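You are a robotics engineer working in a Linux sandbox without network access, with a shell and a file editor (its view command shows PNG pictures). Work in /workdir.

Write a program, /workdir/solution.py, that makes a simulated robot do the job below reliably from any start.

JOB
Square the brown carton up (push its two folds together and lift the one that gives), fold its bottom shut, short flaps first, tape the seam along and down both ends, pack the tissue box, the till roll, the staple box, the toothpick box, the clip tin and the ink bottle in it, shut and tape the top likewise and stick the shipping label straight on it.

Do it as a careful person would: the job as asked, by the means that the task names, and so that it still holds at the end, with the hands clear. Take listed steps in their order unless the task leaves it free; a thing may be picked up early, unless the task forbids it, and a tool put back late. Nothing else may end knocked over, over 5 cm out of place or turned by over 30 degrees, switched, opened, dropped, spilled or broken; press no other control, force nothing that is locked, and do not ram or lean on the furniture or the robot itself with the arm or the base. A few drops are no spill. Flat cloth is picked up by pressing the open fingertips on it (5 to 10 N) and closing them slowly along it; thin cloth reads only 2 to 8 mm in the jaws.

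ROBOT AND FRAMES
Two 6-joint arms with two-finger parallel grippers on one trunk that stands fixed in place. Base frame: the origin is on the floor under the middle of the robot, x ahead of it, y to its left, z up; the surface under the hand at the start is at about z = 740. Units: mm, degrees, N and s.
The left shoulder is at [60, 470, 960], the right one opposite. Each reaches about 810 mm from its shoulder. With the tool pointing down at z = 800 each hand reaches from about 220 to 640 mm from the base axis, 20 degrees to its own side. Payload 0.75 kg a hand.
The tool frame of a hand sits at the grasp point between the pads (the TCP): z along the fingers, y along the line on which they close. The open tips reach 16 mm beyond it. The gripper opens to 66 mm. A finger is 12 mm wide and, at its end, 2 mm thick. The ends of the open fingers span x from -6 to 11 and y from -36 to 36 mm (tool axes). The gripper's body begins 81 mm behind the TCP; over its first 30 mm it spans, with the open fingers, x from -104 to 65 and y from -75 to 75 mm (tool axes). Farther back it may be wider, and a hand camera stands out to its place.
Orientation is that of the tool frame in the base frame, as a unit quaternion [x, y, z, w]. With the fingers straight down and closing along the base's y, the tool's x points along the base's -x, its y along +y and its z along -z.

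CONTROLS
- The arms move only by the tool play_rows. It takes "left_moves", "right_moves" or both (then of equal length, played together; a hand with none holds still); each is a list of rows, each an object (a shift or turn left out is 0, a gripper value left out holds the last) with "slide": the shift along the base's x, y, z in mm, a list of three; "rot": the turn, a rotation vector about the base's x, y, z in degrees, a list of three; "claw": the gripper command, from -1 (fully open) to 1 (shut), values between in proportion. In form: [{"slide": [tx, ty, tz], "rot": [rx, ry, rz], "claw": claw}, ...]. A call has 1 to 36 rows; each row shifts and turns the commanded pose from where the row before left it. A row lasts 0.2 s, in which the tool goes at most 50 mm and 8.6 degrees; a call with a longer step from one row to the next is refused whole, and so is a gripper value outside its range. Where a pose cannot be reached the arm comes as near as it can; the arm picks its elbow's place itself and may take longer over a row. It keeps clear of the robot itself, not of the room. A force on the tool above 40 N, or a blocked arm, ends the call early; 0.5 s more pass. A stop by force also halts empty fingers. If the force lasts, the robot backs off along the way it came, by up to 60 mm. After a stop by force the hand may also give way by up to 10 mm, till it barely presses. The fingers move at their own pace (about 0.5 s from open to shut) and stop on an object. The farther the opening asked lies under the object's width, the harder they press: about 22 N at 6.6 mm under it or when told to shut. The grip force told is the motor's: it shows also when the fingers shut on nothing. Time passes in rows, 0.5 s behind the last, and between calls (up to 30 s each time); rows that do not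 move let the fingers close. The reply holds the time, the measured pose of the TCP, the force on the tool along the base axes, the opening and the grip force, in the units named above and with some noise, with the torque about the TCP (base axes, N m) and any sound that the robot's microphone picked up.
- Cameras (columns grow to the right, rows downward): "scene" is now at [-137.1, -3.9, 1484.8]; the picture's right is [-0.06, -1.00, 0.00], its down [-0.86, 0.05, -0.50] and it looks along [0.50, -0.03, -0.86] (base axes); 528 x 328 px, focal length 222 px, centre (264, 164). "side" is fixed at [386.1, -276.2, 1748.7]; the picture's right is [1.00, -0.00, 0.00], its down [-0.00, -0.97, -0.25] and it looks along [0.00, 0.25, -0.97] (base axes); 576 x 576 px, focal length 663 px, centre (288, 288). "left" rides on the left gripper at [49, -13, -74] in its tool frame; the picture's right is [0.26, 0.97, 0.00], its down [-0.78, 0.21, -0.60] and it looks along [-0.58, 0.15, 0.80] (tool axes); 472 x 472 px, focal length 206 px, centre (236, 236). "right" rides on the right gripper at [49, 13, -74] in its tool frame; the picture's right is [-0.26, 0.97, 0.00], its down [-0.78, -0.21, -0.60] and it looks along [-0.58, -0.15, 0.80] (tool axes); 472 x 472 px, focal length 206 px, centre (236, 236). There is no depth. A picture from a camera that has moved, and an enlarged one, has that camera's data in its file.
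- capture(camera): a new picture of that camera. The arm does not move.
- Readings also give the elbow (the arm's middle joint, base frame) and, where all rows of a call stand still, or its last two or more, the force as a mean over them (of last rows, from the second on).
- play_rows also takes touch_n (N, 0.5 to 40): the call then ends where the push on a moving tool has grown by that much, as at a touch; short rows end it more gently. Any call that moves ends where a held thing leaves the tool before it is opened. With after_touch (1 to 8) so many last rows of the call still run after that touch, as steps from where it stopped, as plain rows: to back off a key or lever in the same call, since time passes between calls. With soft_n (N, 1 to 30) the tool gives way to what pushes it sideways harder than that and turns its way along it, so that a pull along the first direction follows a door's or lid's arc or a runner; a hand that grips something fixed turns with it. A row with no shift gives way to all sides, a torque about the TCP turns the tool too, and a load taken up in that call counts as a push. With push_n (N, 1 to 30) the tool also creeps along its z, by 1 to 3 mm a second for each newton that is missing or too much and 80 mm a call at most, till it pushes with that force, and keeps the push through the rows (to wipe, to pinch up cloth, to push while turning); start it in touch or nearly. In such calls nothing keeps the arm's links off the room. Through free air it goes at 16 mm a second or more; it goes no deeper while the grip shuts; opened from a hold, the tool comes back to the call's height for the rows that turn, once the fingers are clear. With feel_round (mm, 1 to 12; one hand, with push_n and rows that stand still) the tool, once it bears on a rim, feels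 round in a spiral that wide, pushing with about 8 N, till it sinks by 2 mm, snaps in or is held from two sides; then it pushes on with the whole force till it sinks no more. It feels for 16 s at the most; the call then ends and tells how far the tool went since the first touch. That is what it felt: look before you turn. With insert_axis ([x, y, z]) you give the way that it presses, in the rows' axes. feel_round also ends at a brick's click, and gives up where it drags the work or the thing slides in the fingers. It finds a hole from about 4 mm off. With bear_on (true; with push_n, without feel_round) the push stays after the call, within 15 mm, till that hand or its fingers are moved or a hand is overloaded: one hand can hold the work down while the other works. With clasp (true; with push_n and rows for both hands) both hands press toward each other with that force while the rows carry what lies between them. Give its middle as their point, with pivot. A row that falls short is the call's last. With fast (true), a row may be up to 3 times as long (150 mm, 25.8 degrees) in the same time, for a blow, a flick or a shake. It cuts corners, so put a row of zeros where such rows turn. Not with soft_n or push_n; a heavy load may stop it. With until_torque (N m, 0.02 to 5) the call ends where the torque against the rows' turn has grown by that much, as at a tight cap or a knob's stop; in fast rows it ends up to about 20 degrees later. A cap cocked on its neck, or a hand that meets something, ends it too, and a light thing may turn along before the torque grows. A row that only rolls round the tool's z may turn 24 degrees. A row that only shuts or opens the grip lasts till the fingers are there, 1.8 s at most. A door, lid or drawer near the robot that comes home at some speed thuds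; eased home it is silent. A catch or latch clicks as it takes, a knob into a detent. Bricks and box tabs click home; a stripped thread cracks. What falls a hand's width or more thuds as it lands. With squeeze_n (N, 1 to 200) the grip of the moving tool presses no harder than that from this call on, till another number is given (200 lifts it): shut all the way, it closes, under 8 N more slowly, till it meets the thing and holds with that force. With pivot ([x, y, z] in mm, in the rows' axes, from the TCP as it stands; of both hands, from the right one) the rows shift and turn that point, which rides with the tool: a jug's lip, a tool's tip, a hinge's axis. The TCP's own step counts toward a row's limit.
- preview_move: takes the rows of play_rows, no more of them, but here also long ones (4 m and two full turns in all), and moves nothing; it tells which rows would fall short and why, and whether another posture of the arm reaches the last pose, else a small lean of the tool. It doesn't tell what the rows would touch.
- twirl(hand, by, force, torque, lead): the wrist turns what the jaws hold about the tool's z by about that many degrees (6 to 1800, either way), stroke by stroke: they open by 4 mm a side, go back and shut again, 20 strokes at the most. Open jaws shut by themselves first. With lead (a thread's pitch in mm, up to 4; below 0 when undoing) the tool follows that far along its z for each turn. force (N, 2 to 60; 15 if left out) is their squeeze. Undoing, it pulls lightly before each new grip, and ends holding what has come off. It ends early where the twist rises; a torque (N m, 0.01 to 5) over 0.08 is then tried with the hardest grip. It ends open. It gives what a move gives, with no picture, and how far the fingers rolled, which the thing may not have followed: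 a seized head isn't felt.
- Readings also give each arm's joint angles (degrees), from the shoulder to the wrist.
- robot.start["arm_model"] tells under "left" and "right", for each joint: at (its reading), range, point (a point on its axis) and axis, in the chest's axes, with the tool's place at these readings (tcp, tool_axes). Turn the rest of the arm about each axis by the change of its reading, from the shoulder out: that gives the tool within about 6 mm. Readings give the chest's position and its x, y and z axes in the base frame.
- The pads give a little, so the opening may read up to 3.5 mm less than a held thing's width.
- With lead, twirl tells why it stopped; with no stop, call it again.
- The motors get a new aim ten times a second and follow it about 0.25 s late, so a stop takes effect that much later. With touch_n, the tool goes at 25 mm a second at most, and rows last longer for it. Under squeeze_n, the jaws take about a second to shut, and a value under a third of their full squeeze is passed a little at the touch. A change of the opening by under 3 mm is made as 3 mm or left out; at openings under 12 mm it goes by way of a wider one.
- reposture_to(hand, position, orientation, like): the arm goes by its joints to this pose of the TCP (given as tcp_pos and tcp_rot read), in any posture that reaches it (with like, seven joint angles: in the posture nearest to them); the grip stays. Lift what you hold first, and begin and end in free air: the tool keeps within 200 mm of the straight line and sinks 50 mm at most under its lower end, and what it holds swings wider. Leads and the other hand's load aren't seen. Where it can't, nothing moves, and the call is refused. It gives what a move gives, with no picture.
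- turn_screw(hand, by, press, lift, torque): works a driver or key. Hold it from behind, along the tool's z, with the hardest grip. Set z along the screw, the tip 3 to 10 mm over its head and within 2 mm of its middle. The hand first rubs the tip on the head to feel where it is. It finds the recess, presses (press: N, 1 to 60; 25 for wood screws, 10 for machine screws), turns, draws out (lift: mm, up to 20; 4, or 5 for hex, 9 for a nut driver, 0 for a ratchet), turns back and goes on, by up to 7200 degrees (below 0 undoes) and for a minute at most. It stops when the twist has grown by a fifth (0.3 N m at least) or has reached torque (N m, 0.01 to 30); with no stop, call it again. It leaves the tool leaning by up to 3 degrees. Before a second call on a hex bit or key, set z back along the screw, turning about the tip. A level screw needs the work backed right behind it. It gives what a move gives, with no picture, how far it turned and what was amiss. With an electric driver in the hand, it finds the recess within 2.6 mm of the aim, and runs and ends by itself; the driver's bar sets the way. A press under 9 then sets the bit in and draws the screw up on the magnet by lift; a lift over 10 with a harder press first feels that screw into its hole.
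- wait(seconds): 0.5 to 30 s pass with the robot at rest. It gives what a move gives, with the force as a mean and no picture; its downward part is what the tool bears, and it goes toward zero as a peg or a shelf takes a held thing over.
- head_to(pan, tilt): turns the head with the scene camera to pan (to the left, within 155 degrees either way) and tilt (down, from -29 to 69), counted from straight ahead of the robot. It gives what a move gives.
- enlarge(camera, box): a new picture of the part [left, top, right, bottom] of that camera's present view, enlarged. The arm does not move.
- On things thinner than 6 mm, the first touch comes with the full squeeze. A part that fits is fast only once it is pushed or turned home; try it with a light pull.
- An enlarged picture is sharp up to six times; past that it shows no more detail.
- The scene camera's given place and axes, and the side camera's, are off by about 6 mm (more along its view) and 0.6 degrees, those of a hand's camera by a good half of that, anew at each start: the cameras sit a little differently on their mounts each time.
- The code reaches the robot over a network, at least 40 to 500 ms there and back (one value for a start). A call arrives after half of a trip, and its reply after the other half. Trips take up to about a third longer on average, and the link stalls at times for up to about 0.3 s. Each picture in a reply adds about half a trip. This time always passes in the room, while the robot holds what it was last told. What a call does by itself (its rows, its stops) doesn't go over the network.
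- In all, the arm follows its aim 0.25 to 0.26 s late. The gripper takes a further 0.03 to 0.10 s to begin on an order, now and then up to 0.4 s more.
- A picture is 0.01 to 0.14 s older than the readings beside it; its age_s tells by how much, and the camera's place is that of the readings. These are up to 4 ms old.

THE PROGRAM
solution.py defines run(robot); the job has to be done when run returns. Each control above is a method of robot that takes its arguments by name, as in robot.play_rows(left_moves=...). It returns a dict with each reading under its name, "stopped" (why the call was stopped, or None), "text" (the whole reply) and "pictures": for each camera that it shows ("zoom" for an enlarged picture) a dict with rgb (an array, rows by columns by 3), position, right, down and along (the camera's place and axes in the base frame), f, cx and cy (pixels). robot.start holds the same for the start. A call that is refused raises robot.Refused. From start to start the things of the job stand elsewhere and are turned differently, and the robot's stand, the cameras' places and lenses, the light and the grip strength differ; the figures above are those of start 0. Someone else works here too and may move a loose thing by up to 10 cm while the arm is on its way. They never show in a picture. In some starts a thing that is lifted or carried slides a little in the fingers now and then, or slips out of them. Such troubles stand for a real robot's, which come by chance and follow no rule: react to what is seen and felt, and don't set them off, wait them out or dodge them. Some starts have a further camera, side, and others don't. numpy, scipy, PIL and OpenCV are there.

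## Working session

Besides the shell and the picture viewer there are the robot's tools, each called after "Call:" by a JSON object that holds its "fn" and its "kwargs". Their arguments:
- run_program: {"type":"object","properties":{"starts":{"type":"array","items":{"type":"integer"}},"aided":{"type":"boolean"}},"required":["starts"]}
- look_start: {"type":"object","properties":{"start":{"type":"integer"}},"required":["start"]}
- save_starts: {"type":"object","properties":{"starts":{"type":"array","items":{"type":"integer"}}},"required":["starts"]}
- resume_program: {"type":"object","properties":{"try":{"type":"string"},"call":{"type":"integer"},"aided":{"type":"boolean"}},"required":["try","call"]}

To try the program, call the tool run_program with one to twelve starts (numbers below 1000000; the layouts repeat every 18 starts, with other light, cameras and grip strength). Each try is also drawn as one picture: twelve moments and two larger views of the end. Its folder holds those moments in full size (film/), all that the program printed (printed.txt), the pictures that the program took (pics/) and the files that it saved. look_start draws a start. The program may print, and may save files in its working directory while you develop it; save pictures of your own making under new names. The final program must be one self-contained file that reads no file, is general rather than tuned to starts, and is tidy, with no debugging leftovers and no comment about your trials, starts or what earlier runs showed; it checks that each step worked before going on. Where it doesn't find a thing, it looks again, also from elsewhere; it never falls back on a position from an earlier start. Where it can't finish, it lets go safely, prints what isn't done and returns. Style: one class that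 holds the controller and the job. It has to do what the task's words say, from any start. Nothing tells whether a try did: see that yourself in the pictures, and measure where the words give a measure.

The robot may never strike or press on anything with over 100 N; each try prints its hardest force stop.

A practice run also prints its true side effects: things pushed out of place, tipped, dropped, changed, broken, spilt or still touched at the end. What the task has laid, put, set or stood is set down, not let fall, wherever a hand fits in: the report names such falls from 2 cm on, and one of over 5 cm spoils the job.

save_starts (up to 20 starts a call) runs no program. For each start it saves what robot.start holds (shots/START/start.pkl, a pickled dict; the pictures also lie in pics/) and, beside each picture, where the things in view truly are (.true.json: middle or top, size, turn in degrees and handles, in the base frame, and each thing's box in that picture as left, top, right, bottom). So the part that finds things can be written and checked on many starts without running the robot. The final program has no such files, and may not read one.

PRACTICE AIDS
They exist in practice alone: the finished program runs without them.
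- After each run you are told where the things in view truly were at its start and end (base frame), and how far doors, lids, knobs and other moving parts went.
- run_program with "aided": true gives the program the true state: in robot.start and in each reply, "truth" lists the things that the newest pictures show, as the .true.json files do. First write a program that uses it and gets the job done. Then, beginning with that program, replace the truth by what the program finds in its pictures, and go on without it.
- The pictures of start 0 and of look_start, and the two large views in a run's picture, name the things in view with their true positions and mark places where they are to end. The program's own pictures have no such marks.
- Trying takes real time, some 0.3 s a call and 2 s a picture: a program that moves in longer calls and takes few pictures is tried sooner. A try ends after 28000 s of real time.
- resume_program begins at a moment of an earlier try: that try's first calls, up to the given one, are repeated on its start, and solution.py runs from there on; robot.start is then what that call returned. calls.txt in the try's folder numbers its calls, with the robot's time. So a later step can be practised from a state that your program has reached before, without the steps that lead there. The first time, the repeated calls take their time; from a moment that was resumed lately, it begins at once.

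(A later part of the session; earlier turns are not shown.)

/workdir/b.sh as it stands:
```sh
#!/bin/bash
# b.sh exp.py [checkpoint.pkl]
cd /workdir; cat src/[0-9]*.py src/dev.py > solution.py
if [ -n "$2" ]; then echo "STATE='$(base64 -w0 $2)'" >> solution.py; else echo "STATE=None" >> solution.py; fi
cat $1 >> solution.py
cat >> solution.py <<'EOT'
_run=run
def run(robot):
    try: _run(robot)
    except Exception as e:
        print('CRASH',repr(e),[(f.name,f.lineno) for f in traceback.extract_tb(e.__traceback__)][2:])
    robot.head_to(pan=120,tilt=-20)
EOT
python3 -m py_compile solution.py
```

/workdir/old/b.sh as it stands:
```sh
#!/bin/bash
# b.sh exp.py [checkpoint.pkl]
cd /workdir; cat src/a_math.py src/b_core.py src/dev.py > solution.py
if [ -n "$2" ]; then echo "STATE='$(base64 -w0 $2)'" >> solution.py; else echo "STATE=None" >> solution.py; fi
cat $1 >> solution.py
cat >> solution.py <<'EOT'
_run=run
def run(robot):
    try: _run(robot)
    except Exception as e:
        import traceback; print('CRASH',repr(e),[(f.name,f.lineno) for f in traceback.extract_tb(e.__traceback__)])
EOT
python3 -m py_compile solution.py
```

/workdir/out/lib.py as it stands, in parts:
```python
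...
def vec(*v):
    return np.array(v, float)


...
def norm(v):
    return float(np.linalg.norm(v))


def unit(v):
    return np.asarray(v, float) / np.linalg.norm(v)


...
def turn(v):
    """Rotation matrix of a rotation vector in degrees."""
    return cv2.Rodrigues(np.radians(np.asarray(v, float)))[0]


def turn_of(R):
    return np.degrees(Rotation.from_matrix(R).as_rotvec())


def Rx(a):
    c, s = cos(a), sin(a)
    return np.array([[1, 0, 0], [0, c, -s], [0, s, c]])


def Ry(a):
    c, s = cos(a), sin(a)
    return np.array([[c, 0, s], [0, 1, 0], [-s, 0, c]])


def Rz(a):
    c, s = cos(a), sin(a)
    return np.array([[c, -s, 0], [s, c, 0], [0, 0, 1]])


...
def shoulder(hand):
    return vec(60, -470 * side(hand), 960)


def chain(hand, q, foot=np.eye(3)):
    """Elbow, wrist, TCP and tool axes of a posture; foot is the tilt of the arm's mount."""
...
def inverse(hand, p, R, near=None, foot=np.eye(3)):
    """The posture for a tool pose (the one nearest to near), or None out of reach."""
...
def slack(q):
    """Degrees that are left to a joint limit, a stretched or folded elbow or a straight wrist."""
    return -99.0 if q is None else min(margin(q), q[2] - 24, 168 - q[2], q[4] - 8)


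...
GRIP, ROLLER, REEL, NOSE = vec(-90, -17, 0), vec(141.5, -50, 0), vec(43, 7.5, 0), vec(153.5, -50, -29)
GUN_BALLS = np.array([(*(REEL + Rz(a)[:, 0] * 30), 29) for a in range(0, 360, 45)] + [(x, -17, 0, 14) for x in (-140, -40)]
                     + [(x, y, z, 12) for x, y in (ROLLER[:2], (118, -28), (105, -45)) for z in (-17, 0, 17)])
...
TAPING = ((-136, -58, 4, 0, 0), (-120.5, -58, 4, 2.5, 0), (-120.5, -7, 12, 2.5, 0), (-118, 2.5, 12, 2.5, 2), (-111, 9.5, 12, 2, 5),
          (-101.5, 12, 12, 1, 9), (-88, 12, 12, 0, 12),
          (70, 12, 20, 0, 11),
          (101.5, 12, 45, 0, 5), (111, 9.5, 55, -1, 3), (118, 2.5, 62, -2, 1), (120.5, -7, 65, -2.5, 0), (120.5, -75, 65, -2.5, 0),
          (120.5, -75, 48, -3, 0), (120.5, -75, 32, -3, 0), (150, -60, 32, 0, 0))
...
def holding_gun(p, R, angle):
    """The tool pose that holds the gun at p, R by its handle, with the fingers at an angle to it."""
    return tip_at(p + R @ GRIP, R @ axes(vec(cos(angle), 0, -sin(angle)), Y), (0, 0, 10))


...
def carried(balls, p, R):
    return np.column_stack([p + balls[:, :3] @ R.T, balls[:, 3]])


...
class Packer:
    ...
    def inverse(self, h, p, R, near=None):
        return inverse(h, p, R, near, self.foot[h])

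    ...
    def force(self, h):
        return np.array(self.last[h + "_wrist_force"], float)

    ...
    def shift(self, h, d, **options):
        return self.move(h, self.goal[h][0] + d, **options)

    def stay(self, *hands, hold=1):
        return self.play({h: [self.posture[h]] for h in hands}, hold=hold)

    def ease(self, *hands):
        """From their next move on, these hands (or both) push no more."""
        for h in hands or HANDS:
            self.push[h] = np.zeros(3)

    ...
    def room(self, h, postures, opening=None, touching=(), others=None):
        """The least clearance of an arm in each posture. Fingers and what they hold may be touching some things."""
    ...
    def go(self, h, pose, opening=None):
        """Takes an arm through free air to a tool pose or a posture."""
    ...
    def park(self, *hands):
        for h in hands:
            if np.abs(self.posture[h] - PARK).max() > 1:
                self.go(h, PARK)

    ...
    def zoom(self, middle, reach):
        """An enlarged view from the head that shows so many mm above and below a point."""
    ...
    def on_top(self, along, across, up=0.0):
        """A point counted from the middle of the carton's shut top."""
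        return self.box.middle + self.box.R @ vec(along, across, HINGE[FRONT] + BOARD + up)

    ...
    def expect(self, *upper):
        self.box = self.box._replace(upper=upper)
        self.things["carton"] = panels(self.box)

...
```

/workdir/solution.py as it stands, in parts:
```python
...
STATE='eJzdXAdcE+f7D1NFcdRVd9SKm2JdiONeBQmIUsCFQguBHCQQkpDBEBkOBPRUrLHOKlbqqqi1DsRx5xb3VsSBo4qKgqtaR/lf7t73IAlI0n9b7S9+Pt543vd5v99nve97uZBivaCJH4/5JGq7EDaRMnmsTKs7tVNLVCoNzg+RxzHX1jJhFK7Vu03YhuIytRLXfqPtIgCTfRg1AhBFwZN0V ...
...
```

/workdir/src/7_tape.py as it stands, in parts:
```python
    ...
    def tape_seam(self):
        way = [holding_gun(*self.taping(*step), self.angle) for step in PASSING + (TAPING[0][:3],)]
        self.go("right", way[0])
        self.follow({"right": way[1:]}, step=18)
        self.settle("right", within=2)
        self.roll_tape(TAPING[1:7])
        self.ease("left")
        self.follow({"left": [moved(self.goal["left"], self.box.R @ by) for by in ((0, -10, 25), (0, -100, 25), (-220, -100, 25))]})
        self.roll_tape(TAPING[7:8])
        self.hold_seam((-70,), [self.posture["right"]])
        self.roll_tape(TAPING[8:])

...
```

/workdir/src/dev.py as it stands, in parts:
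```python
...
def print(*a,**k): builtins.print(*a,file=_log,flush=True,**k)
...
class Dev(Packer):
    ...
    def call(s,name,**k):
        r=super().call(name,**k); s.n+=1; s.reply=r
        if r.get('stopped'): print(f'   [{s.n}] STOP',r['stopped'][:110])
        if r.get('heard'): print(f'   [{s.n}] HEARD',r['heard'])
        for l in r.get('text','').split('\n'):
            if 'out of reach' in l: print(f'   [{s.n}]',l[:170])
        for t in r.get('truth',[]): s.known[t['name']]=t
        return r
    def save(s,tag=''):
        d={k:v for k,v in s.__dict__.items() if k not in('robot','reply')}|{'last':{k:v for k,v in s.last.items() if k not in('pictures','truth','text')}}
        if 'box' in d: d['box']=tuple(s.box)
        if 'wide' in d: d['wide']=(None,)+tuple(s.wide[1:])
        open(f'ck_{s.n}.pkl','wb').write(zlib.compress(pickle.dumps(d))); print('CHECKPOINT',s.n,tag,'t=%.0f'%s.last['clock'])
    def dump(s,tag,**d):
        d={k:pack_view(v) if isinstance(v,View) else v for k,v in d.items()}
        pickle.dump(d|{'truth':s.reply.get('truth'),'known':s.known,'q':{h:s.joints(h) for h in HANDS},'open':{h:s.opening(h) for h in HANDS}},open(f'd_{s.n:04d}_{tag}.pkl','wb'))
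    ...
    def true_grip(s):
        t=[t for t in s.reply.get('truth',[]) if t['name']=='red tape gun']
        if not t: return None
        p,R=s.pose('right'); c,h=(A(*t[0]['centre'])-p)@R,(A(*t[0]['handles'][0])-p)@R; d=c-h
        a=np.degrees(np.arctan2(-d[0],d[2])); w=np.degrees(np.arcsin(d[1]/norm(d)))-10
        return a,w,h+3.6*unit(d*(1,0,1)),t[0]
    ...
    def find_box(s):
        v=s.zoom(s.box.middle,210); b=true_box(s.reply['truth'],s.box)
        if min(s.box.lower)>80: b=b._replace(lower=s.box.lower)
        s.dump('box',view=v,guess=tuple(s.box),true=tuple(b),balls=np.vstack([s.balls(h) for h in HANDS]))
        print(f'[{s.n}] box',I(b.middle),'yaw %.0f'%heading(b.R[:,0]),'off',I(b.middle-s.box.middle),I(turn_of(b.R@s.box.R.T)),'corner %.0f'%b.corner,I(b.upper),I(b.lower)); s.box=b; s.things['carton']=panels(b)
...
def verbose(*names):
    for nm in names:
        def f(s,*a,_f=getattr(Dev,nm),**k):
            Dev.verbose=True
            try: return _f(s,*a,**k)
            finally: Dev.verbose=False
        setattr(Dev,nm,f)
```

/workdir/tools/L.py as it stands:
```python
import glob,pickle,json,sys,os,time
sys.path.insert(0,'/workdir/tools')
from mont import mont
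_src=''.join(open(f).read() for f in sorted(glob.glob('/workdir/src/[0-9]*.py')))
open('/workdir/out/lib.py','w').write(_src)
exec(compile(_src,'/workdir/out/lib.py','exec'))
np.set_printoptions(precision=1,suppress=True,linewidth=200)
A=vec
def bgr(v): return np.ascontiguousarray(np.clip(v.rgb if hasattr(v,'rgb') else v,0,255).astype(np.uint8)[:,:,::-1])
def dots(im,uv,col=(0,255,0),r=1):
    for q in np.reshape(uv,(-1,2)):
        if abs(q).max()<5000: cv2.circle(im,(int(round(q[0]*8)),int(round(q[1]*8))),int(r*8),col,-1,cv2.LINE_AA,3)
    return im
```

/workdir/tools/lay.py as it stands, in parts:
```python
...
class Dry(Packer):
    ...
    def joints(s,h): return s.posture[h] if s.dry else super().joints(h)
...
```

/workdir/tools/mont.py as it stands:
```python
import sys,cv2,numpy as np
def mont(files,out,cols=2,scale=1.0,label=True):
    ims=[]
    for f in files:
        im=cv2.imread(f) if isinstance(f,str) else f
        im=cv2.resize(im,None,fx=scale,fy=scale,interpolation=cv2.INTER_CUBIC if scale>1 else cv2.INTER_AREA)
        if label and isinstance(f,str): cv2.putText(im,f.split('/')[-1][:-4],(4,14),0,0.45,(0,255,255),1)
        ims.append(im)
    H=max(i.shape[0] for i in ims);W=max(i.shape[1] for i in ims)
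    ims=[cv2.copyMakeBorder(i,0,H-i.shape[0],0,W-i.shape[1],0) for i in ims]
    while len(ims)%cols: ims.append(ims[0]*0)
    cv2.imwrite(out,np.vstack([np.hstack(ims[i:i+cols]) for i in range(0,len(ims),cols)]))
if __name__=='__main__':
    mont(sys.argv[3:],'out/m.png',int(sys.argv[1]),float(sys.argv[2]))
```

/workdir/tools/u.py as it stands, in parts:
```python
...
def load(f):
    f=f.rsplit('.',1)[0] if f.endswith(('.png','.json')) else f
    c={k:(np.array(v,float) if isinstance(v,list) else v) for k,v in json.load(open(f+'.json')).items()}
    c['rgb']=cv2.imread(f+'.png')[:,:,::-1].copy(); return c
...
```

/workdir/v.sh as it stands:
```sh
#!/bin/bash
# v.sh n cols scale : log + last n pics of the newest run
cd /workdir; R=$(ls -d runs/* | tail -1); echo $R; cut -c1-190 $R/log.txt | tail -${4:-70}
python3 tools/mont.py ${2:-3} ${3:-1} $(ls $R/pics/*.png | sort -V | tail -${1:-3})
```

Call:
{"fn": "resume_program", "kwargs": {"try": "068_start10", "call": 206, "aided": true}}

```text
start 10: the program ran to its end; ended at 441 s after 21 calls; force stops 0; side effects: tc carton back bottom is still touched; tc carton front bottom is still touched; tc gun is still touched; picture: runs/069_start10/film.png
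truly, at the start (base frame, mm): tissue box middle [453.0, 236.0, 768.0], turned 7.0 degrees; brown carton inside top [436.0, -119.0, 823.0], turned -101.0 degrees; till roll middle [473.0, 81.0, 776.0], turned -83.0 degrees; staple box middle [357.0, 224.0, 761.0], turned 7.0 degrees; toothpick box middle [377.0, 69.0, 763.0], turned 7.0 degrees; clip tin middle [367.0, 146.0, 762.0], turned -83.0 degrees; ink bottle middle [463.0, 159.0, 779.0], turned -83.0 degrees; shipping label middle [577.0, 173.0, 823.0], turned -83.0 degrees; brown carton left bottom flap middle [399.0, -86.0, 748.0], turned to 0.0 degrees (shut 90.0, open 0.0); brown carton front bottom flap middle [390.0, -110.0, 742.0], turned to 0.0 degrees (shut 90.0, open 0.0); goods board middle [498.0, 163.0, 744.0], turned -83.0 degrees; brown carton left wall middle [485.0, -103.0, 748.0], turned to 2.0 degrees (shut 90.0, open 0.0); brown carton back bottom flap middle [359.0, -267.0, 751.0], turned to 0.0 degrees (shut 90.0, open 0.0); brown carton back wall middle [449.0, -285.0, 751.0], turned to 178.0 degrees (shut 90.0, open 0.0); label feeder middle [603.0, 176.0, 785.0], turned -83.0 degrees; brown carton left top flap middle [570.0, -120.0, 748.0], turned to 0.0 degrees (shut 90.0, open 0.0)
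truly, at the end (base frame, mm): brown carton middle [291.0, -169.0, 871.0], turned -97.0 degrees; tissue box middle [453.0, 238.0, 768.0], turned 7.0 degrees; brown carton inside top [373.0, -179.0, 916.0], turned -97.0 degrees; till roll middle [472.0, 83.0, 776.0], turned -83.0 degrees; staple box middle [357.0, 227.0, 761.0], turned 7.0 degrees; toothpick box middle [375.0, 72.0, 763.0], turned 7.0 degrees; clip tin middle [366.0, 150.0, 762.0], turned -83.0 degrees; ink bottle middle [462.0, 161.0, 779.0], turned -83.0 degrees; shipping label middle [577.0, 174.0, 823.0], turned -83.0 degrees; brown carton front bottom flap middle [332.0, -174.0, 922.0], turned to 90.0 degrees (shut 90.0, open 0.0); brown carton back bottom flap middle [414.0, -181.0, 922.0], turned to 90.3 degrees (shut 90.0, open 0.0); brown carton left bottom flap middle [382.0, -112.0, 918.0], turned to 90.0 degrees (shut 90.0, open 0.0); brown carton right bottom flap middle [364.0, -243.0, 918.0], turned to 90.0 degrees (shut 90.0, open 0.0); brown carton back wall middle [454.0, -186.0, 871.0], turned to 88.8 degrees (shut 90.0, open 0.0); brown carton left wall middle [386.0, -71.0, 871.0], turned to 91.2 degrees (shut 90.0, open 0.0); red tape gun middle [542.0, -503.0, 956.0], turned -80.0 degrees
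truly, parts that move: brown carton left bottom flap turns from 90 (shut) to 0 (open) degrees: 0 at the start, 0 to 90 on the way, 90 at the end; brown carton front bottom flap turns from 90 (shut) to 0 (open) degrees: 0 at the start, 0 to 90.2 on the way, 90 at the end; brown carton left wall turns from 90 (shut) to 0 (open) degrees: 2 at the start, 2 to 91.2 on the way, 91.2 at the end; brown carton back bottom flap turns from 90 (shut) to 0 (open) degrees: 0 at the start, 0 to 90.3 on the way, 90.3 at the end; brown carton back wall turns from 90 (shut) to 0 (open) degrees: 178 at the start, 88.8 to 178 on the way, 88.8 at the end; brown carton left top flap turns from 90 (shut) to 0 (open) degrees: 0 at the start, 0 to 0 on the way, 0 at the end; brown carton right bottom flap turns from 90 (shut) to 0 (open) degrees: 90 at the start, 90 to 90 on the way, 90 at the end; brown carton right wall turns from 90 (shut) to 0 (open) degrees: 91.2 at the start, 91.2 to 91.2 on the way, 91.2 at the end
```

```bash
cd /workdir && ./v.sh 9 3 0.7
```

```text
runs/069_start10
start 33.0
       gun angle -4 wag 0 grip [ 5  9 11] tilt 52 roller [336 235 -95] low 847.0 op 21.7
spun 32.8
       gun angle -5 wag 1 grip [-3  6 17] tilt 53 roller [ 328  261 -107] low 830.0 op 21.7
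55 33.0
       gun angle -14 wag 1 grip [-1  6 18] tilt 47 roller [ 283  297 -100] low 840.0 op 22.0
70 33.0
       gun angle -34 wag 1 grip [ 1  5 18] tilt 53 roller [241 327 -73] low 829.0 op 21.7
sq 14 14.0
       gun angle -34 wag 0 grip [-1  6 16] tilt 73 roller [ 298  283 -105] low 797.0 op 22.0
sq 10 9.2
       gun angle -40 wag -0 grip [ 0  6 16] tilt 78 roller [ 298  285 -104] low 795.0 op 22.0
sq 7 7.3
       gun angle -44 wag -0 grip [ 0  6 16] tilt 82 roller [ 297  284 -102] low 796.0 op 22.0
sq 5 7.2
       gun angle -44 wag -0 grip [ 0  6 15] tilt 82 roller [ 297  284 -102] low 796.0 op 22.0
full 31.9
       gun angle -44 wag -0 grip [ 1  6 16] tilt 82 roller [ 297  284 -102] low 796.0 op 21.7
40 32.3
       gun angle -44 wag -0 grip [ 0  6 14] tilt 92 roller [ 330  262 -105] low 798.0 op 21.7
CHECKPOINT 226  t=438
```

View /workdir/out/m.png

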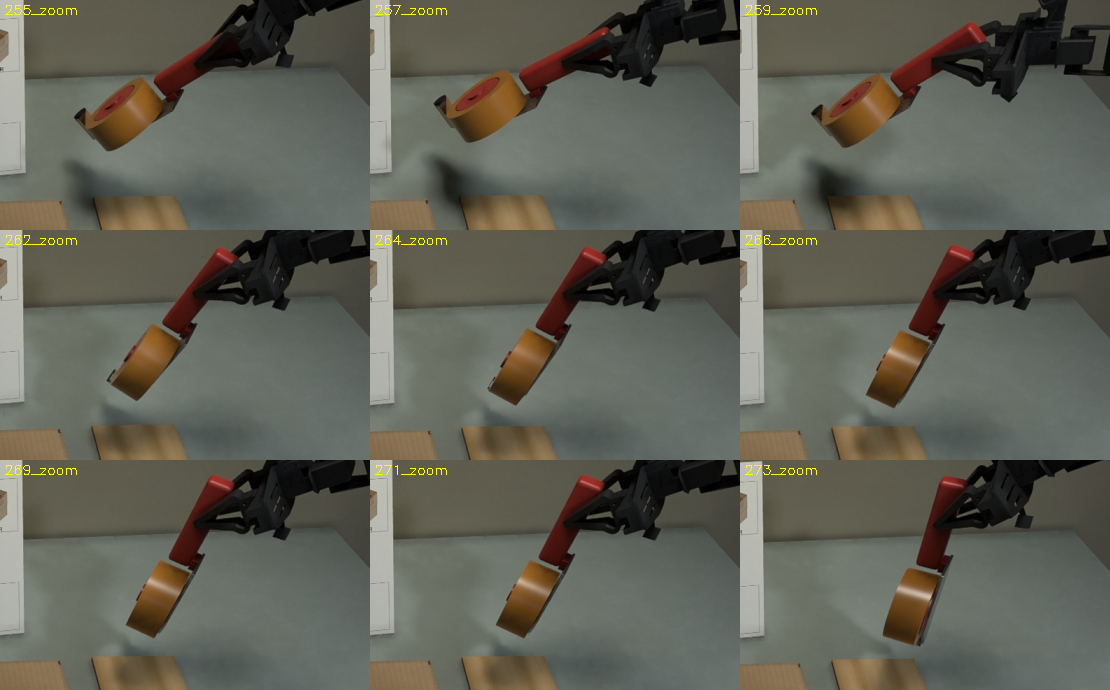

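```bash
cd /workdir
sed -i 's/((0, -10, 25), (0, -100, 25), (-220, -100, 25))/((0, -15, 45), (0, -100, 45), (-220, -100, 45))/' src/7_tape.py
cat > e.py <<'E'
verbose('tape_seam')
def run(robot):
    b=Dev(robot,STATE); h='right'; angle=-43
    p, R = holding_gun(np.zeros(3), np.eye(3), angle)
    b.held["right"], b.point["right"] = carried(GUN_BALLS, -p @ R, R.T), (ROLLER - p) @ R
    b.load["right"], b.angle = (4 * Z, (vec(20, 0, 0) - p) @ R), angle
    b.shift(h,Z*40)
    rt=b.roll_tape
    def roll(steps):
        for s in steps:
            rt([s])
            if s in (TAPING[1],TAPING[2],TAPING[4],TAPING[6],TAPING[7],TAPING[12],TAPING[14],TAPING[15]): b.zoom(b.on_top(s[0]*.7,0),150)
    b.roll_tape=roll
    b.tape_seam(); b.find_box(); b.save()
E
./b.sh e.py runs/069_start10/ck_226.pkl
```

```text
(no output)
```

Call:
{"fn": "resume_program", "kwargs": {"try": "069_start10", "call": 226, "aided": true}}

```text
start 10: the program ran to its end; ended at 500 s after 36 calls; force stops 1, the hardest at 45 N; side effects: tc gun is still touched; picture: runs/070_start10/film.png
truly, at the start (base frame, mm): tissue box middle [453.0, 236.0, 768.0], turned 7.0 degrees; brown carton inside top [436.0, -119.0, 823.0], turned -101.0 degrees; till roll middle [473.0, 81.0, 776.0], turned -83.0 degrees; staple box middle [357.0, 224.0, 761.0], turned 7.0 degrees; toothpick box middle [377.0, 69.0, 763.0], turned 7.0 degrees; clip tin middle [367.0, 146.0, 762.0], turned -83.0 degrees; ink bottle middle [463.0, 159.0, 779.0], turned -83.0 degrees; shipping label middle [577.0, 173.0, 823.0], turned -83.0 degrees; brown carton left bottom flap middle [399.0, -86.0, 748.0], turned to 0.0 degrees (shut 90.0, open 0.0); brown carton front bottom flap middle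 [390.0, -110.0, 742.0], turned to 0.0 degrees (shut 90.0, open 0.0); goods board middle [498.0, 163.0, 744.0], turned -83.0 degrees; brown carton left wall middle [485.0, -103.0, 748.0], turned to 2.0 degrees (shut 90.0, open 0.0); brown carton back bottom flap middle [359.0, -267.0, 751.0], turned to 0.0 degrees (shut 90.0, open 0.0); brown carton back wall middle [449.0, -285.0, 751.0], turned to 178.0 degrees (shut 90.0, open 0.0); label feeder middle [603.0, 176.0, 785.0], turned -83.0 degrees; brown carton left top flap middle [570.0, -120.0, 748.0], turned to 0.0 degrees (shut 90.0, open 0.0)
truly, at the end (base frame, mm): brown carton middle [205.0, -447.0, 856.0], turned -21.0 degrees; tissue box middle [453.0, 238.0, 768.0], turned 7.0 degrees; till roll middle [472.0, 83.0, 776.0], turned -83.0 degrees; staple box middle [357.0, 227.0, 761.0], turned 7.0 degrees; toothpick box middle [375.0, 72.0, 763.0], turned 7.0 degrees; clip tin middle [366.0, 150.0, 762.0], turned -83.0 degrees; ink bottle middle [462.0, 161.0, 779.0], turned -83.0 degrees; shipping label middle [577.0, 174.0, 823.0], turned -83.0 degrees; red tape gun middle [348.0, -343.0, 1011.0], turned 81.0 degrees; brown carton left top flap middle [312.0, -395.0, 953.0], turned to 14.2 degrees (shut 90.0, open 0.0); brown carton left wall middle [281.0, -476.0, 963.0], turned to 89.9 degrees (shut 90.0, open 0.0); brown carton left bottom flap middle [263.0, -522.0, 923.0], turned to 87.1 degrees (shut 90.0, open 0.0); brown carton back top flap middle [390.0, -420.0, 857.0], turned to 0.5 degrees (shut 90.0, open 0.0); brown carton back wall middle [357.0, -505.0, 857.0], turned to 90.1 degrees (shut 90.0, open 0.0); brown carton front top flap middle [237.0, -362.0, 856.0], turned to 0.4 degrees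 (shut 90.0, open 0.0); brown carton back bottom flap middle [301.0, -565.0, 857.0], turned to 50.5 degrees (shut 90.0, open 0.0)
truly, parts that move: brown carton left bottom flap turns from 90 (shut) to 0 (open) degrees: 0 at the start, 0 to 90 on the way, 87.1 at the end; brown carton front bottom flap turns from 90 (shut) to 0 (open) degrees: 0 at the start, 0 to 90.2 on the way, 50.1 at the end; brown carton left wall turns from 90 (shut) to 0 (open) degrees: 2 at the start, 2 to 91.5 on the way, 89.9 at the end; brown carton back bottom flap turns from 90 (shut) to 0 (open) degrees: 0 at the start, 0 to 90.3 on the way, 50.5 at the end; brown carton back wall turns from 90 (shut) to 0 (open) degrees: 178 at the start, 88.5 to 178 on the way, 90.1 at the end; brown carton left top flap turns from 90 (shut) to 0 (open) degrees: 0 at the start, 0 to 32.3 on the way, 14.2 at the end; brown carton right bottom flap turns from 90 (shut) to 0 (open) degrees: 90 at the start, 87.2 to 90 on the way, 87.2 at the end; brown carton right wall turns from 90 (shut) to 0 (open) degrees: 91.2 at the start, 91.2 to 91.2 on the way, 91.2 at the end
```

```bash
cd /workdir && ./v.sh 9 3 0.8
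```

```text
runs/070_start10
[229]  | r e=[-11   1  14] r=2 f=[0 0 0] op=22
       [ 291 -169  871] yaw=-97 tilt=90 
       gun angle -43 wag 0 grip [15  5  9] tilt 90 roller [-147    1  -44] low 860.0 op 21.7
[232]  | r e=[ 6  4 -4] r=2 f=[ 1  1 -2] op=22
       [ 291 -169  871] yaw=-97 tilt=90 
       gun angle -44 wag 0 grip [14  6  9] tilt 91 roller [-115    4  -62] low 842.0 op 21.7
[234]  | r e=[ 9  6 -5] r=2 f=[ 0  1 -5] op=22
       [ 291 -169  871] yaw=-97 tilt=90 
       gun angle -44 wag 0 grip [14  6  9] tilt 90 roller [-112    6  -12] low 891.0 op 21.7
[236]  | r e=[  6  -1 -12] r=2 f=[ 2 -1 -1] op=22
       [ 291 -170  871] yaw=-97 tilt=90 
       gun angle -44 wag 1 grip [14  6 10] tilt 91 roller [-112   -1  -10] low 893.0 op 21.7
[237]  | r e=[  3  -9 -18] r=3 f=[ 2  0 -3] op=22
       [ 291 -170  871] yaw=-97 tilt=90 
       gun angle -44 wag 2 grip [15  6 10] tilt 92 roller [-108   -9   -8] low 893.0 op 21.7
[239]  | r e=[ -3 -21 -25] r=4 f=[ 1  1 -6] op=22
       [ 291 -170  871] yaw=-97 tilt=90 
       gun angle -43 wag 2 grip [14  6 11] tilt 93 roller [-105  -21  -13] low 889.0 op 22.0
[240]  | r e=[-12 -33 -29] r=5 f=[ 1  2 -8] op=22
       [ 291 -170  871] yaw=-97 tilt=90 
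[242]  | l e=[-2 -1 -5] r=1 f=[ 1  2 -2] op=66
       [ 213 -179  867] yaw=-99 tilt=88 Bb=52 Fb=52 Lb=87 Rb=87 
       gun angle -42 wag 1 grip [14  6 12] tilt 93 roller [-86 -28 -21] low 880.0 op 21.7
[243]  | r e=[  4 -20 -21] r=4 f=[-1  3 -8] op=22
       [ 188 -362  902] yaw=-99 tilt=89 Bb=52 Fb=52 Lb=87 Rb=87 
       gun angle -42 wag 1 grip [12  6 12] tilt 92 roller [ 74 -20  -9] low 893.0 op 21.7
[248]  | l e=[0 0 1] r=0 f=[ 5  3 -1] op=66
       [ 188 -363  902] yaw=-99 tilt=89 Bb=52 Fb=52 Lb=87 Lt=3 
       gun angle -42 wag 1 grip [12  5 13] tilt 92 roller [ 75 -19  -9] low 893.0 op 21.7
[250]  | r e=[ 6 -4 -8] r=2 f=[ 2  0 -1] op=22
       [ 188 -407  901] yaw=-98 tilt=90 Bb=52 Fb=52 Lb=87 Lt=7 
       gun angle -43 wag 1 grip [13  5 15] tilt 89 roller [107  -4   4] low 907.0 op 21.7
[251]  | r e=[ 3 -3 -8] r=1 f=[-1  1 -2] op=22
       [ 207 -428  857] yaw=-71 tilt=90 Bb=51 Fb=51 Lb=87 
       gun angle -43 wag -1 grip [12  5 17] tilt 89 roller [114  -3   2] low 904.0 op 21.7
[252]  | r e=[-5  0  6] r=2 f=[-2  1 -2] op=22
       [ 207 -429  856] yaw=-20 tilt=90 Bb=51 Fb=51 Lb=87 
       gun angle -43 wag -1 grip [12  4 17] tilt 90 roller [113   0   8] low 912.0 op 21.7
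[253]  | r e=[-10   2  15] r=4 f=[ 1  0 -1] op=22
       [ 206 -429  856] yaw=-13 tilt=90 Bb=51 Fb=51 Lb=87 Lt=4 
       gun angle -42 wag -0 grip [12  3 16] tilt 90 roller [111   2   8] low 912.0 op 21.7
   [254] STOP stopped in row 7 (right hand): the force on the tool passed its limit at 45 N (the readings are from after the
[254]  | r e=[0 0 0] r=0 f=[ 0 -1 -2] op=22
       [ 206 -438  857] yaw=129 tilt=91 Bb=50 Fb=50 Lt=32 
       gun angle -43 wag -0 grip [12  4 16] tilt 87 roller [116  18 -39] low 867.0 op 21.7
[256]  | r e=[-23   0  19] r=5 f=[ 4 -3  2] op=22
       [ 205 -447  856] yaw=-21 tilt=90 Lb=87 Lt=14 
       gun angle -43 wag -1 grip [12  5 16] tilt 91 roller [ 97   0 -56] low 846.0 op 21.7
[257]  | r e=[-29  -8  13] r=6 f=[-1  2 -4] op=22
       [ 205 -447  856] yaw=-21 tilt=90 Lb=87 Lt=14 
       gun angle -42 wag -0 grip [12  5 14] tilt 92 roller [ 92  -8 -62] low 838.0 op 21.7
[259]  | r e=[-10   0   6] r=2 f=[ 6 -5  8] op=22
       [ 205 -447  856] yaw=-21 tilt=90 Lb=87 Lt=14 
       gun angle -43 wag -0 grip [11  6 15] tilt 89 roller [140   0 -54] low 847.0 op 21.7
[261] box [ 281 -476  856] yaw -20 off [ -92 -298  -15] [ 87 -22 -11] corner 90 [ 0  0  0 87] [ 0  0  0 14]
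CRASH AttributeError("Can't get local object 'run.<locals>.roll'") [('save', 1232)]
```

View /workdir/out/m.png

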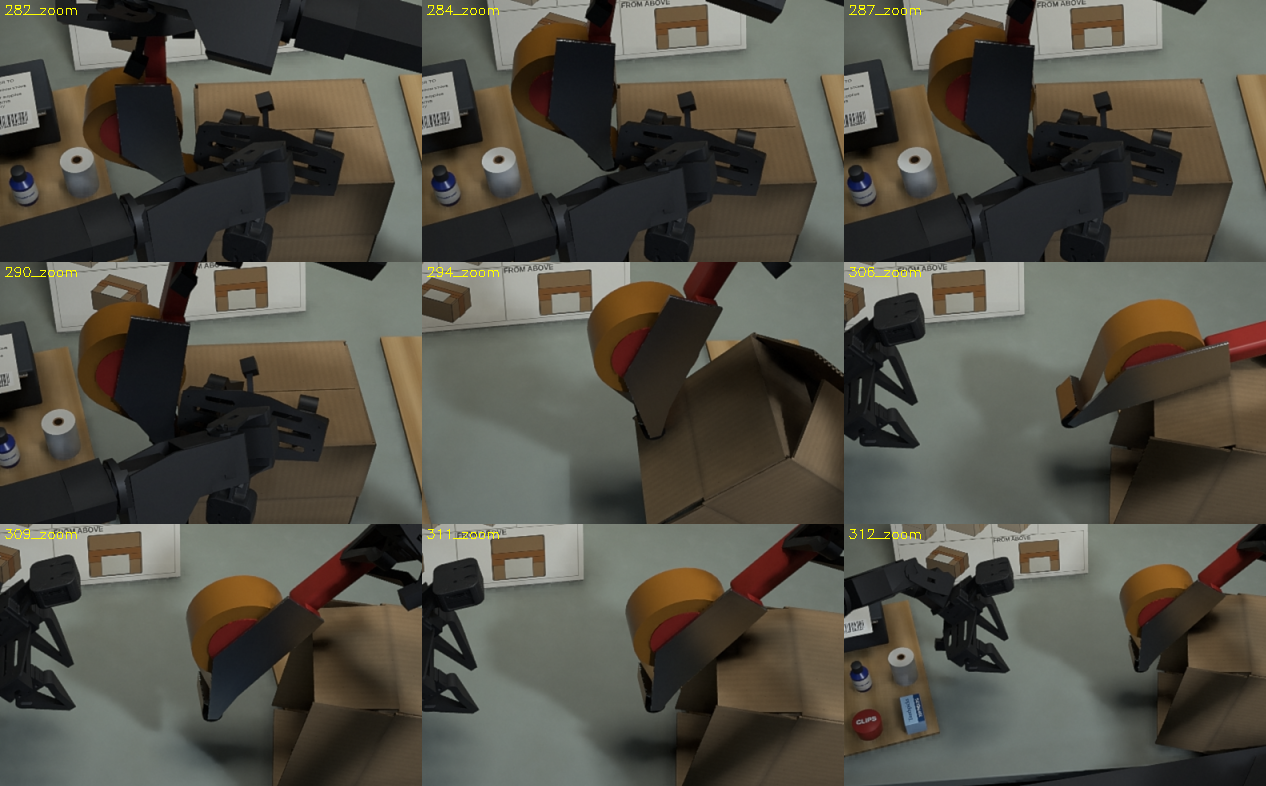

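```bash
cd /workdir && cat > e.py <<'E'
def run(robot):
    b=Dev(robot,STATE); h='right'; angle=-43
    p, R = holding_gun(np.zeros(3), np.eye(3), angle)
    b.held["right"], b.point["right"] = carried(GUN_BALLS, -p @ R, R.T), (ROLLER - p) @ R
    b.load["right"], b.angle = (4 * Z, (vec(20, 0, 0) - p) @ R), angle
    b.shift(h,Z*40); b.ease(); b.shift('left',Z*80); b.expect(50,87,50,87); b.park('left')
    dice=np.random.default_rng(0); qs=[]
    for _ in range(6000):
        G=Rz(dice.uniform(-70,110))@Rx(dice.uniform(-40,60))@Ry(90+dice.uniform(-15,15))
        q=b.inverse(h,*holding_gun(dice.uniform((250,-650,950),(700,50,1200)),G,angle))
        if slack(q)>6 and abs(q[3])<110 and abs(q[5])<140 and q[4]>20 and b.room(h,[q])[0]>35: qs.append(q)
    sp,pk=np.array(qs)*(2,2,1.5,1,1.5,.5),[0]
    while len(pk)<45: pk.append(cdist(sp,sp[pk]).min(1).argmax())
    qs=[qs[k] for k in pk]; D=[]
    while qs:
        q=qs.pop(int(np.argmin([norm(c-b.posture[h]) for c in qs])))
        try: b.go(h,q)
        except Trouble as e: print(e); continue
        b.stay(h,hold=3); F=b.force(h); T=b.last[h+'_ft_torque']
        b.call('capture',camera='scene'); g=b.true_grip()
        if g: D.append(dict(q=b.joints(h)-b.zero[h],t=g[3],aim=b.aim[h],F=F,T=T,want=q,chest=(b.last.get('chest position'),b.last.get('chest axes'))))
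    pickle.dump((D,b.zero[h],b.foot[h]),open('flex.pkl','wb')); print(len(D))
E
./b.sh e.py runs/069_start10/ck_226.pkl
```

```text
(no output)
```

Call:
{"fn": "resume_program", "kwargs": {"try": "069_start10", "call": 226, "aided": true}}

```text
start 10: the program ran to its end; ended at 694 s after 156 calls; force stops 0; side effects: tc gun is still touched; picture: runs/071_start10/film.png
truly, at the start (base frame, mm): tissue box middle [453.0, 236.0, 768.0], turned 7.0 degrees; brown carton inside top [436.0, -119.0, 823.0], turned -101.0 degrees; till roll middle [473.0, 81.0, 776.0], turned -83.0 degrees; staple box middle [357.0, 224.0, 761.0], turned 7.0 degrees; toothpick box middle [377.0, 69.0, 763.0], turned 7.0 degrees; clip tin middle [367.0, 146.0, 762.0], turned -83.0 degrees; ink bottle middle [463.0, 159.0, 779.0], turned -83.0 degrees; shipping label middle [577.0, 173.0, 823.0], turned -83.0 degrees; brown carton left bottom flap middle [399.0, -86.0, 748.0], turned to 0.0 degrees (shut 90.0, open 0.0); brown carton front bottom flap middle [390.0, -110.0, 742.0], turned to 0.0 degrees (shut 90.0, open 0.0); goods board middle [498.0, 163.0, 744.0], turned -83.0 degrees; brown carton left wall middle [485.0, -103.0, 748.0], turned to 2.0 degrees (shut 90.0, open 0.0); brown carton back bottom flap middle [359.0, -267.0, 751.0], turned to 0.0 degrees (shut 90.0, open 0.0); brown carton back wall middle [449.0, -285.0, 751.0], turned to 178.0 degrees (shut 90.0, open 0.0); label feeder middle [603.0, 176.0, 785.0], turned -83.0 degrees; brown carton left top flap middle [570.0, -120.0, 748.0], turned to 0.0 degrees (shut 90.0, open 0.0)
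truly, at the end (base frame, mm): brown carton middle [295.0, -173.0, 871.0], turned -95.0 degrees; tissue box middle [453.0, 238.0, 768.0], turned 7.0 degrees; brown carton inside top [377.0, -179.0, 916.0], turned -95.0 degrees; till roll middle [472.0, 83.0, 776.0], turned -83.0 degrees; staple box middle [357.0, 227.0, 761.0], turned 7.0 degrees; toothpick box middle [375.0, 72.0, 763.0], turned 7.0 degrees; clip tin middle [366.0, 150.0, 762.0], turned -83.0 degrees; ink bottle middle [462.0, 161.0, 779.0], turned -83.0 degrees; shipping label middle [577.0, 174.0, 823.0], turned -83.0 degrees; red tape gun middle [632.0, -470.0, 978.0], turned 72.0 degrees; tape gun board middle [441.0, -483.0, 744.0], turned -99.0 degrees; brown carton right wall middle [368.0, -286.0, 871.0], turned to 89.9 degrees (shut 90.0, open 0.0); brown carton right bottom flap middle [371.0, -245.0, 920.0], turned to 87.3 degrees (shut 90.0, open 0.0); brown carton back bottom flap middle [426.0, -184.0, 947.0], turned to 52.2 degrees (shut 90.0, open 0.0); brown carton back wall middle [458.0, -186.0, 871.0], turned to 90.1 degrees (shut 90.0, open 0.0)
truly, parts that move: brown carton left bottom flap turns from 90 (shut) to 0 (open) degrees: 0 at the start, 0 to 90 on the way, 87.3 at the end; brown carton front bottom flap turns from 90 (shut) to 0 (open) degrees: 0 at the start, 0 to 90.2 on the way, 51.8 at the end; brown carton left wall turns from 90 (shut) to 0 (open) degrees: 2 at the start, 2 to 89.9 on the way, 89.9 at the end; brown carton back bottom flap turns from 90 (shut) to 0 (open) degrees: 0 at the start, 0 to 90.3 on the way, 52.2 at the end; brown carton back wall turns from 90 (shut) to 0 (open) degrees: 178 at the start, 88.8 to 178 on the way, 90.1 at the end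; brown carton left top flap turns from 90 (shut) to 0 (open) degrees: 0 at the start, 0 to 0 on the way, 0 at the end; brown carton right bottom flap turns from 90 (shut) to 0 (open) degrees: 90 at the start, 87.3 to 90 on the way, 87.3 at the end; brown carton right wall turns from 90 (shut) to 0 (open) degrees: 91.2 at the start, 89.9 to 91.2 on the way, 89.9 at the end
```

```bash
cd /workdir && cat runs/071*/log.txt | tail; python3 -c "
import pickle
s=pickle.load(open('shots/10/start.pkl','rb'))
print(s['arm_model']['right']); print([k for k in s])
D,z,f=pickle.load(open('runs/071_start10/flex.pkl','rb')); print(z); print([d['chest'] for d in D[:3]])"
```

```text
45
{'at': [53.05, 21.69, 0.0, 65.99, 0.04, 93.82, 52.61], 'range': [[-175.0, 175.0], [-104.0, 70.0], [0.0, 0.0], [2.0, 178.0], [-175.0, 175.0], [-105.0, 126.0], [-175.0, 175.0]], 'point': [[60.0, -470.0, -48.0], [60.0, -470.0, 0.0], [60.0, -470.0, 0.0], [159.9, -337.2, 256.8], [280.0, -177.5, 264.9], [340.1, -97.7, 269.0], [338.4, -99.8, 164.2]], 'axis': [[0.0, 0.0, 1.0], [-0.7991, 0.6012, 0.0], [0.0, 0.0, 0.0], [-0.7991, 0.6012, 0.0], [0.6007, 0.7985, 0.0406], [-0.7991, 0.6012, 0.0008], [-0.0162, -0.0203, -0.9997]], 'slides': [False, False, False, False, False, False, False], 'tcp': [336.9, -101.7, 69.3], 'tool_axes': [[-0.9999, -0.0068, 0.0156], [-0.0071, 0.9998, -0.0202], [-0.0154, -0.0203, -0.9997]]}
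['stopped', 'text', 'clock', 'left_tcp_pos', 'left_tcp_rot', 'left_wrist_force', 'left_ft_torque', 'left_opening', 'left_gripper_force', 'left_joint angles', 'left_elbow', 'right_tcp_pos', 'right_tcp_rot', 'right_wrist_force', 'right_ft_torque', 'right_opening', 'right_gripper_force', 'right_joint angles', 'right_elbow', 'chest position', 'chest axes', 'head pan, tilt', 'pictures', 'arm_model']
[-0.24567547  0.06922601  0.09527325 -1.77623851 -0.03155272  0.42306416]
[([0.1, 0.0, 959.9], [[1.0, 0.0, -0.0001], [0.0, 1.0, 0.0], [0.0001, 0.0, 1.0]]), ([0.1, 0.0, 959.9], [[1.0, 0.0, -0.0001], [0.0, 1.0, 0.0], [0.0001, 0.0, 1.0]]), ([0.1, 0.0, 959.9], [[1.0, 0.0, -0.0001], [0.0, 1.0, 0.0], [0.0001, 0.0, 1.0]])]
```

```bash
cd /workdir && cat > /tmp/flex.py <<'E'
exec(open('/workdir/tools/L.py').read())
np.set_printoptions(precision=2)
D,z0,f0=pickle.load(open('runs/071_start10/flex.pkl','rb')); h='right'
def spins(q):
    elbow,wrist,tcp,R=chain(h,q); across=Rz(q[0])[:,1]; fore=unit(wrist-elbow)
    return np.array([shoulder(h),shoulder(h),elbow,wrist,wrist,wrist]),np.array([Z,across,across,fore,turn(q[3]*fore)@across,R[:,2]])
def tq(q,P,F,first=6):
    pv,sp=spins(q); t=np.cross(sp,P-pv)@F/1000; t[first:]=0; return t
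def torque(q,load=4):
    e,w,t,R=chain(h,q)
    own=tq(q,(shoulder(h)+2*e)/3,-Z*7.8,2)+tq(q,e+(w-e)*.55,-Z*7.2,3)+tq(q,w+R@A(-8,0,95),-Z*7.5)
    return own+tq(q,t+R@A(75,17,90),-Z*load)
T=[torque(d['q']) for d in D]
def res(x,mode,full=False):
    o=[]
    for d,t in zip(D,T):
        dq=x[:6]+('c' in mode)*x[14:20]*t+('b' in mode)*x[20:26]*np.tanh(t/W)
        p,R=chain(h,d['q']+dq,turn([*x[6:8],0]))[2:]
        a,Am=holding_gun(np.zeros(3),np.eye(3),-43); G=R@turn(x[11:14])@Am.T; c=p+R@x[8:11]-G@a
        tr=d['t']; o.append(np.r_[c-tr['centre'],c+G@A(-93.5,-16.7,0)-tr['handles'][0],np.degrees(np.arccos(G[2,2]))-tr['tilt']])
    o=np.array(o)
    return o if full else np.r_[o.ravel(),x/10]
W=.05
x=np.zeros(26); x[:6]=z0; x[6:8]=turn_of(f0)[:2]
f=least_squares(lambda y:res(np.r_[x[:8],y,x[14:]],''),np.zeros(6)); print('cal',f.x,res(np.r_[x[:8],f.x,x[14:]],'',1).std(0))
for mode,W in (('',.05),('c',.05),('b',.05),('cb',.01),('cb',.05),('cb',.15),('cb',.4)):
    f=least_squares(res,np.zeros(26),args=(mode,)); x=f.x; print(mode,W,res(x,mode,1).std(0)); print('  zero',x[:6],'foot',x[6:8],'grip',x[8:14],'\n  c',x[14:20],'b',x[20:])
print(np.array(T).min(0),np.array(T).max(0))
E
python3 /tmp/flex.py
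```

```text
cal [13.81  4.6   9.05 -0.58 -2.08 -1.25] [3.83 4.18 5.18 3.02 3.51 5.36 2.49]
 0.05 [4.05 3.65 3.6  1.58 2.21 3.89 2.25]
  zero [ 0.62  0.13 -0.31 -1.91  0.45 -0.1 ] foot [-0.21  0.22] grip [12.84  0.09  8.46 -0.52 -2.39 -0.11] 
  c [0. 0. 0. 0. 0. 0.] b [0. 0. 0. 0. 0. 0.]
c 0.05 [3.99 3.53 3.57 1.6  2.16 3.86 2.27]
  zero [ 0.6   0.28 -0.9  -1.91  0.66 -0.04] foot [-0.22  0.32] grip [13.17  0.11  8.08 -0.47 -2.28 -0.05] 
  c [ 0.   -0.02  0.1  -0.16 -0.36  1.45] b [0. 0. 0. 0. 0. 0.]
b 0.05 [4.07 3.66 3.57 1.59 2.18 3.84 2.25]
  zero [ 0.61  0.24 -0.15 -1.92  0.51 -0.14] foot [-0.21  0.26] grip [12.94  0.06  8.09 -0.54 -2.37 -0.16] 
  c [-0.  0. -0.  0. -0.  0.] b [ 0.   -0.1  -0.15 -0.15 -0.12 -0.15]
cb 0.01 [3.96 3.54 3.57 1.58 2.12 3.87 2.26]
  zero [ 0.6   0.36 -0.47 -1.92  0.65  0.02] foot [-0.2   0.33] grip [13.2   0.17  8.02 -0.46 -2.27  0.02] 
  c [ 0.   -0.01  0.11 -0.1  -0.45  3.22] b [ 0.   -0.11 -0.47 -0.11  0.1  -0.19]
cb 0.05 [3.96 3.55 3.56 1.59 2.13 3.86 2.26]
  zero [ 0.6   0.36 -0.47 -1.92  0.65  0.03] foot [-0.2   0.32] grip [13.21  0.15  8.03 -0.45 -2.27  0.03] 
  c [-0.   -0.01  0.11 -0.1  -0.44  4.2 ] b [-0.   -0.11 -0.47 -0.1   0.09 -0.36]
cb 0.15 [3.98 3.56 3.55 1.6  2.13 3.84 2.26]
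  zero [ 0.6   0.37 -0.47 -1.91  0.67 -0.  ] foot [-0.21  0.32] grip [13.25  0.12  8.07 -0.45 -2.27 -0.01] 
  c [ 0.   -0.01  0.11 -0.13 -0.4   4.42] b [ 0.   -0.14 -0.47 -0.06  0.03 -0.55]
cb 0.4 [3.99 3.56 3.55 1.61 2.12 3.84 2.26]
  zero [ 0.6   0.37 -0.46 -1.91  0.68 -0.01] foot [-0.21  0.33] grip [13.25  0.11  8.06 -0.46 -2.26 -0.04] 
  c [-0.   -0.01  0.1  -0.12 -0.35  2.29] b [ 0.   -0.15 -0.46 -0.08 -0.03 -0.16]
[ 0.   -1.95  3.3  -1.75 -0.57 -0.24] [ 0.   11.2   6.31  1.59  1.6   0.14]
```

```bash
cd /workdir && cat > /tmp/flex2.py <<'E'
exec(open('/tmp/flex.py').read().split('W=.05')[0])
for d in D:
    p,R=chain(h,d['q']+z0,f0)[2:]; c,hh=(A(*d['t']['centre'])-p)@R,(A(*d['t']['handles'][0])-p)@R; e=c-hh
    print(np.round(d['q']).astype(int),'a %.0f'%np.degrees(np.arctan2(-e[0],e[2])),np.round(hh+3.6*unit(e*(1,0,1))).astype(int),d['t']['tilt'],end=' | \n'[:3] if 0 else '\n')
E
python3 /tmp/flex2.py | paste - - 
```

```text
[  4  -2  74  37  87 -96] a -44 [-1  2 17] 99	[  37   19   80   55   43 -105] a -44 [ 2  5 18] 83
[  15   -8  121   85   23 -135] a -45 [ 3  5 17] 79	[ -17  -39  133   51   74 -109] a -45 [ 4  2 17] 89
[ -41  -15   99   56  117 -121] a -45 [ 4  0 19] 81	[ -77  -42  105   62  111 -128] a -45 [ 1  1 16] 96
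[-81 -23 134  66  68 -72] a -45 [ 8  7 15] 81	[-63 -70 156  74  68 -21] a -45 [13  5 14] 80
[-106  -64  135   68  105  -10] a -45 [15  4 14] 94	[-83  -8  75  63 119 -36] a -45 [ 9  9 17] 90
[-35   6  43  46 119 -36] a -44 [ 8  8 21] 97	[-37  52  32  65 102 -38] a -44 [ 9  7 24] 85
[ 22  24  31  70 116 -35] a -44 [ 8  1 26] 79	[ 57   3  47  24  89 -53] a -43 [ 7  4 24] 91
[ 63  18  70  -9  46 -33] a -43 [ 6  7 21] 96	[-13  15  76   2  45 -30] a -42 [ 5  8 14] 92
[-12 -16 115 -19  39 -21] a -43 [ 6  5 14] 98	[ 36 -41 100   8  78 -53] a -41 [ 7  4 22] 96
[ 13 -30  74 -22 108   5] a -41 [13  7 17] 99	[-19 -47  91  26  92   9] a -40 [16  7 20] 86
[-48 -22  99  49  54   5] a -40 [20  9 19] 83	[-51 -62 129   8  49  24] a -40 [15  5 15] 71
[ 10 -69 146  -2  40  29] a -41 [15  5 20] 71	[ 11 -38 109 -31  61  72] a -41 [18  6 16] 80
[-18 -43 137 -40  33  93] a -40 [17  5 16] 79	[ 16 -21 135 -72  27 135] a -41 [18  4 17] 81
[ 70 -15 110 -50  26 118] a -41 [22  1 22] 84	[ 49  27  71 -47  33 123] a -41 [24  1 19] 92
[ 45 -20 118 -50  83 114] a -34 [17  3 16] 75	[ 43 -76 150 -56  90 104] a -34 [15  4 19] 72
[117 -46 119 -72 116 136] a -35 [18  1 21] 77	[ 82 -48 107 -59 100  27] a -39 [11  5 20] 76
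[ 83 -13  79 -39  69  30] a -39 [15  8 21] 71	[ 88  19  39 -61 108  23] a -38 [15  7 17] 81
[ 50  49  30 -54  84  35] a -39 [15  8 14] 80	[  9  37  37 -44 108  55] a -38 [19  3 12] 89
[ -3  13  79 -43  81  60] a -38 [17  4 13] 86	[ 26   4  99 -63  48  38] a -38 [10  6 16] 78
[25  8 75 13 40 54] a -39 [24  4 23] 94	[32 36 36 36 57  6] a -39 [21  8 27] 80
[-23  29  31  11  68  33] a -40 [26 10 23] 86	[ 44   2  72 -63 117  58] a -39 [22  3 18] 74
[ 43 -16 117  50  24  -4] a -41 [25  4 29] 81	[ -5 -29 132  79  26 -19] a -40 [26  4 27] 83
[-28  19  95  84  54 -49] a -41 [23  8 30] 80	
```

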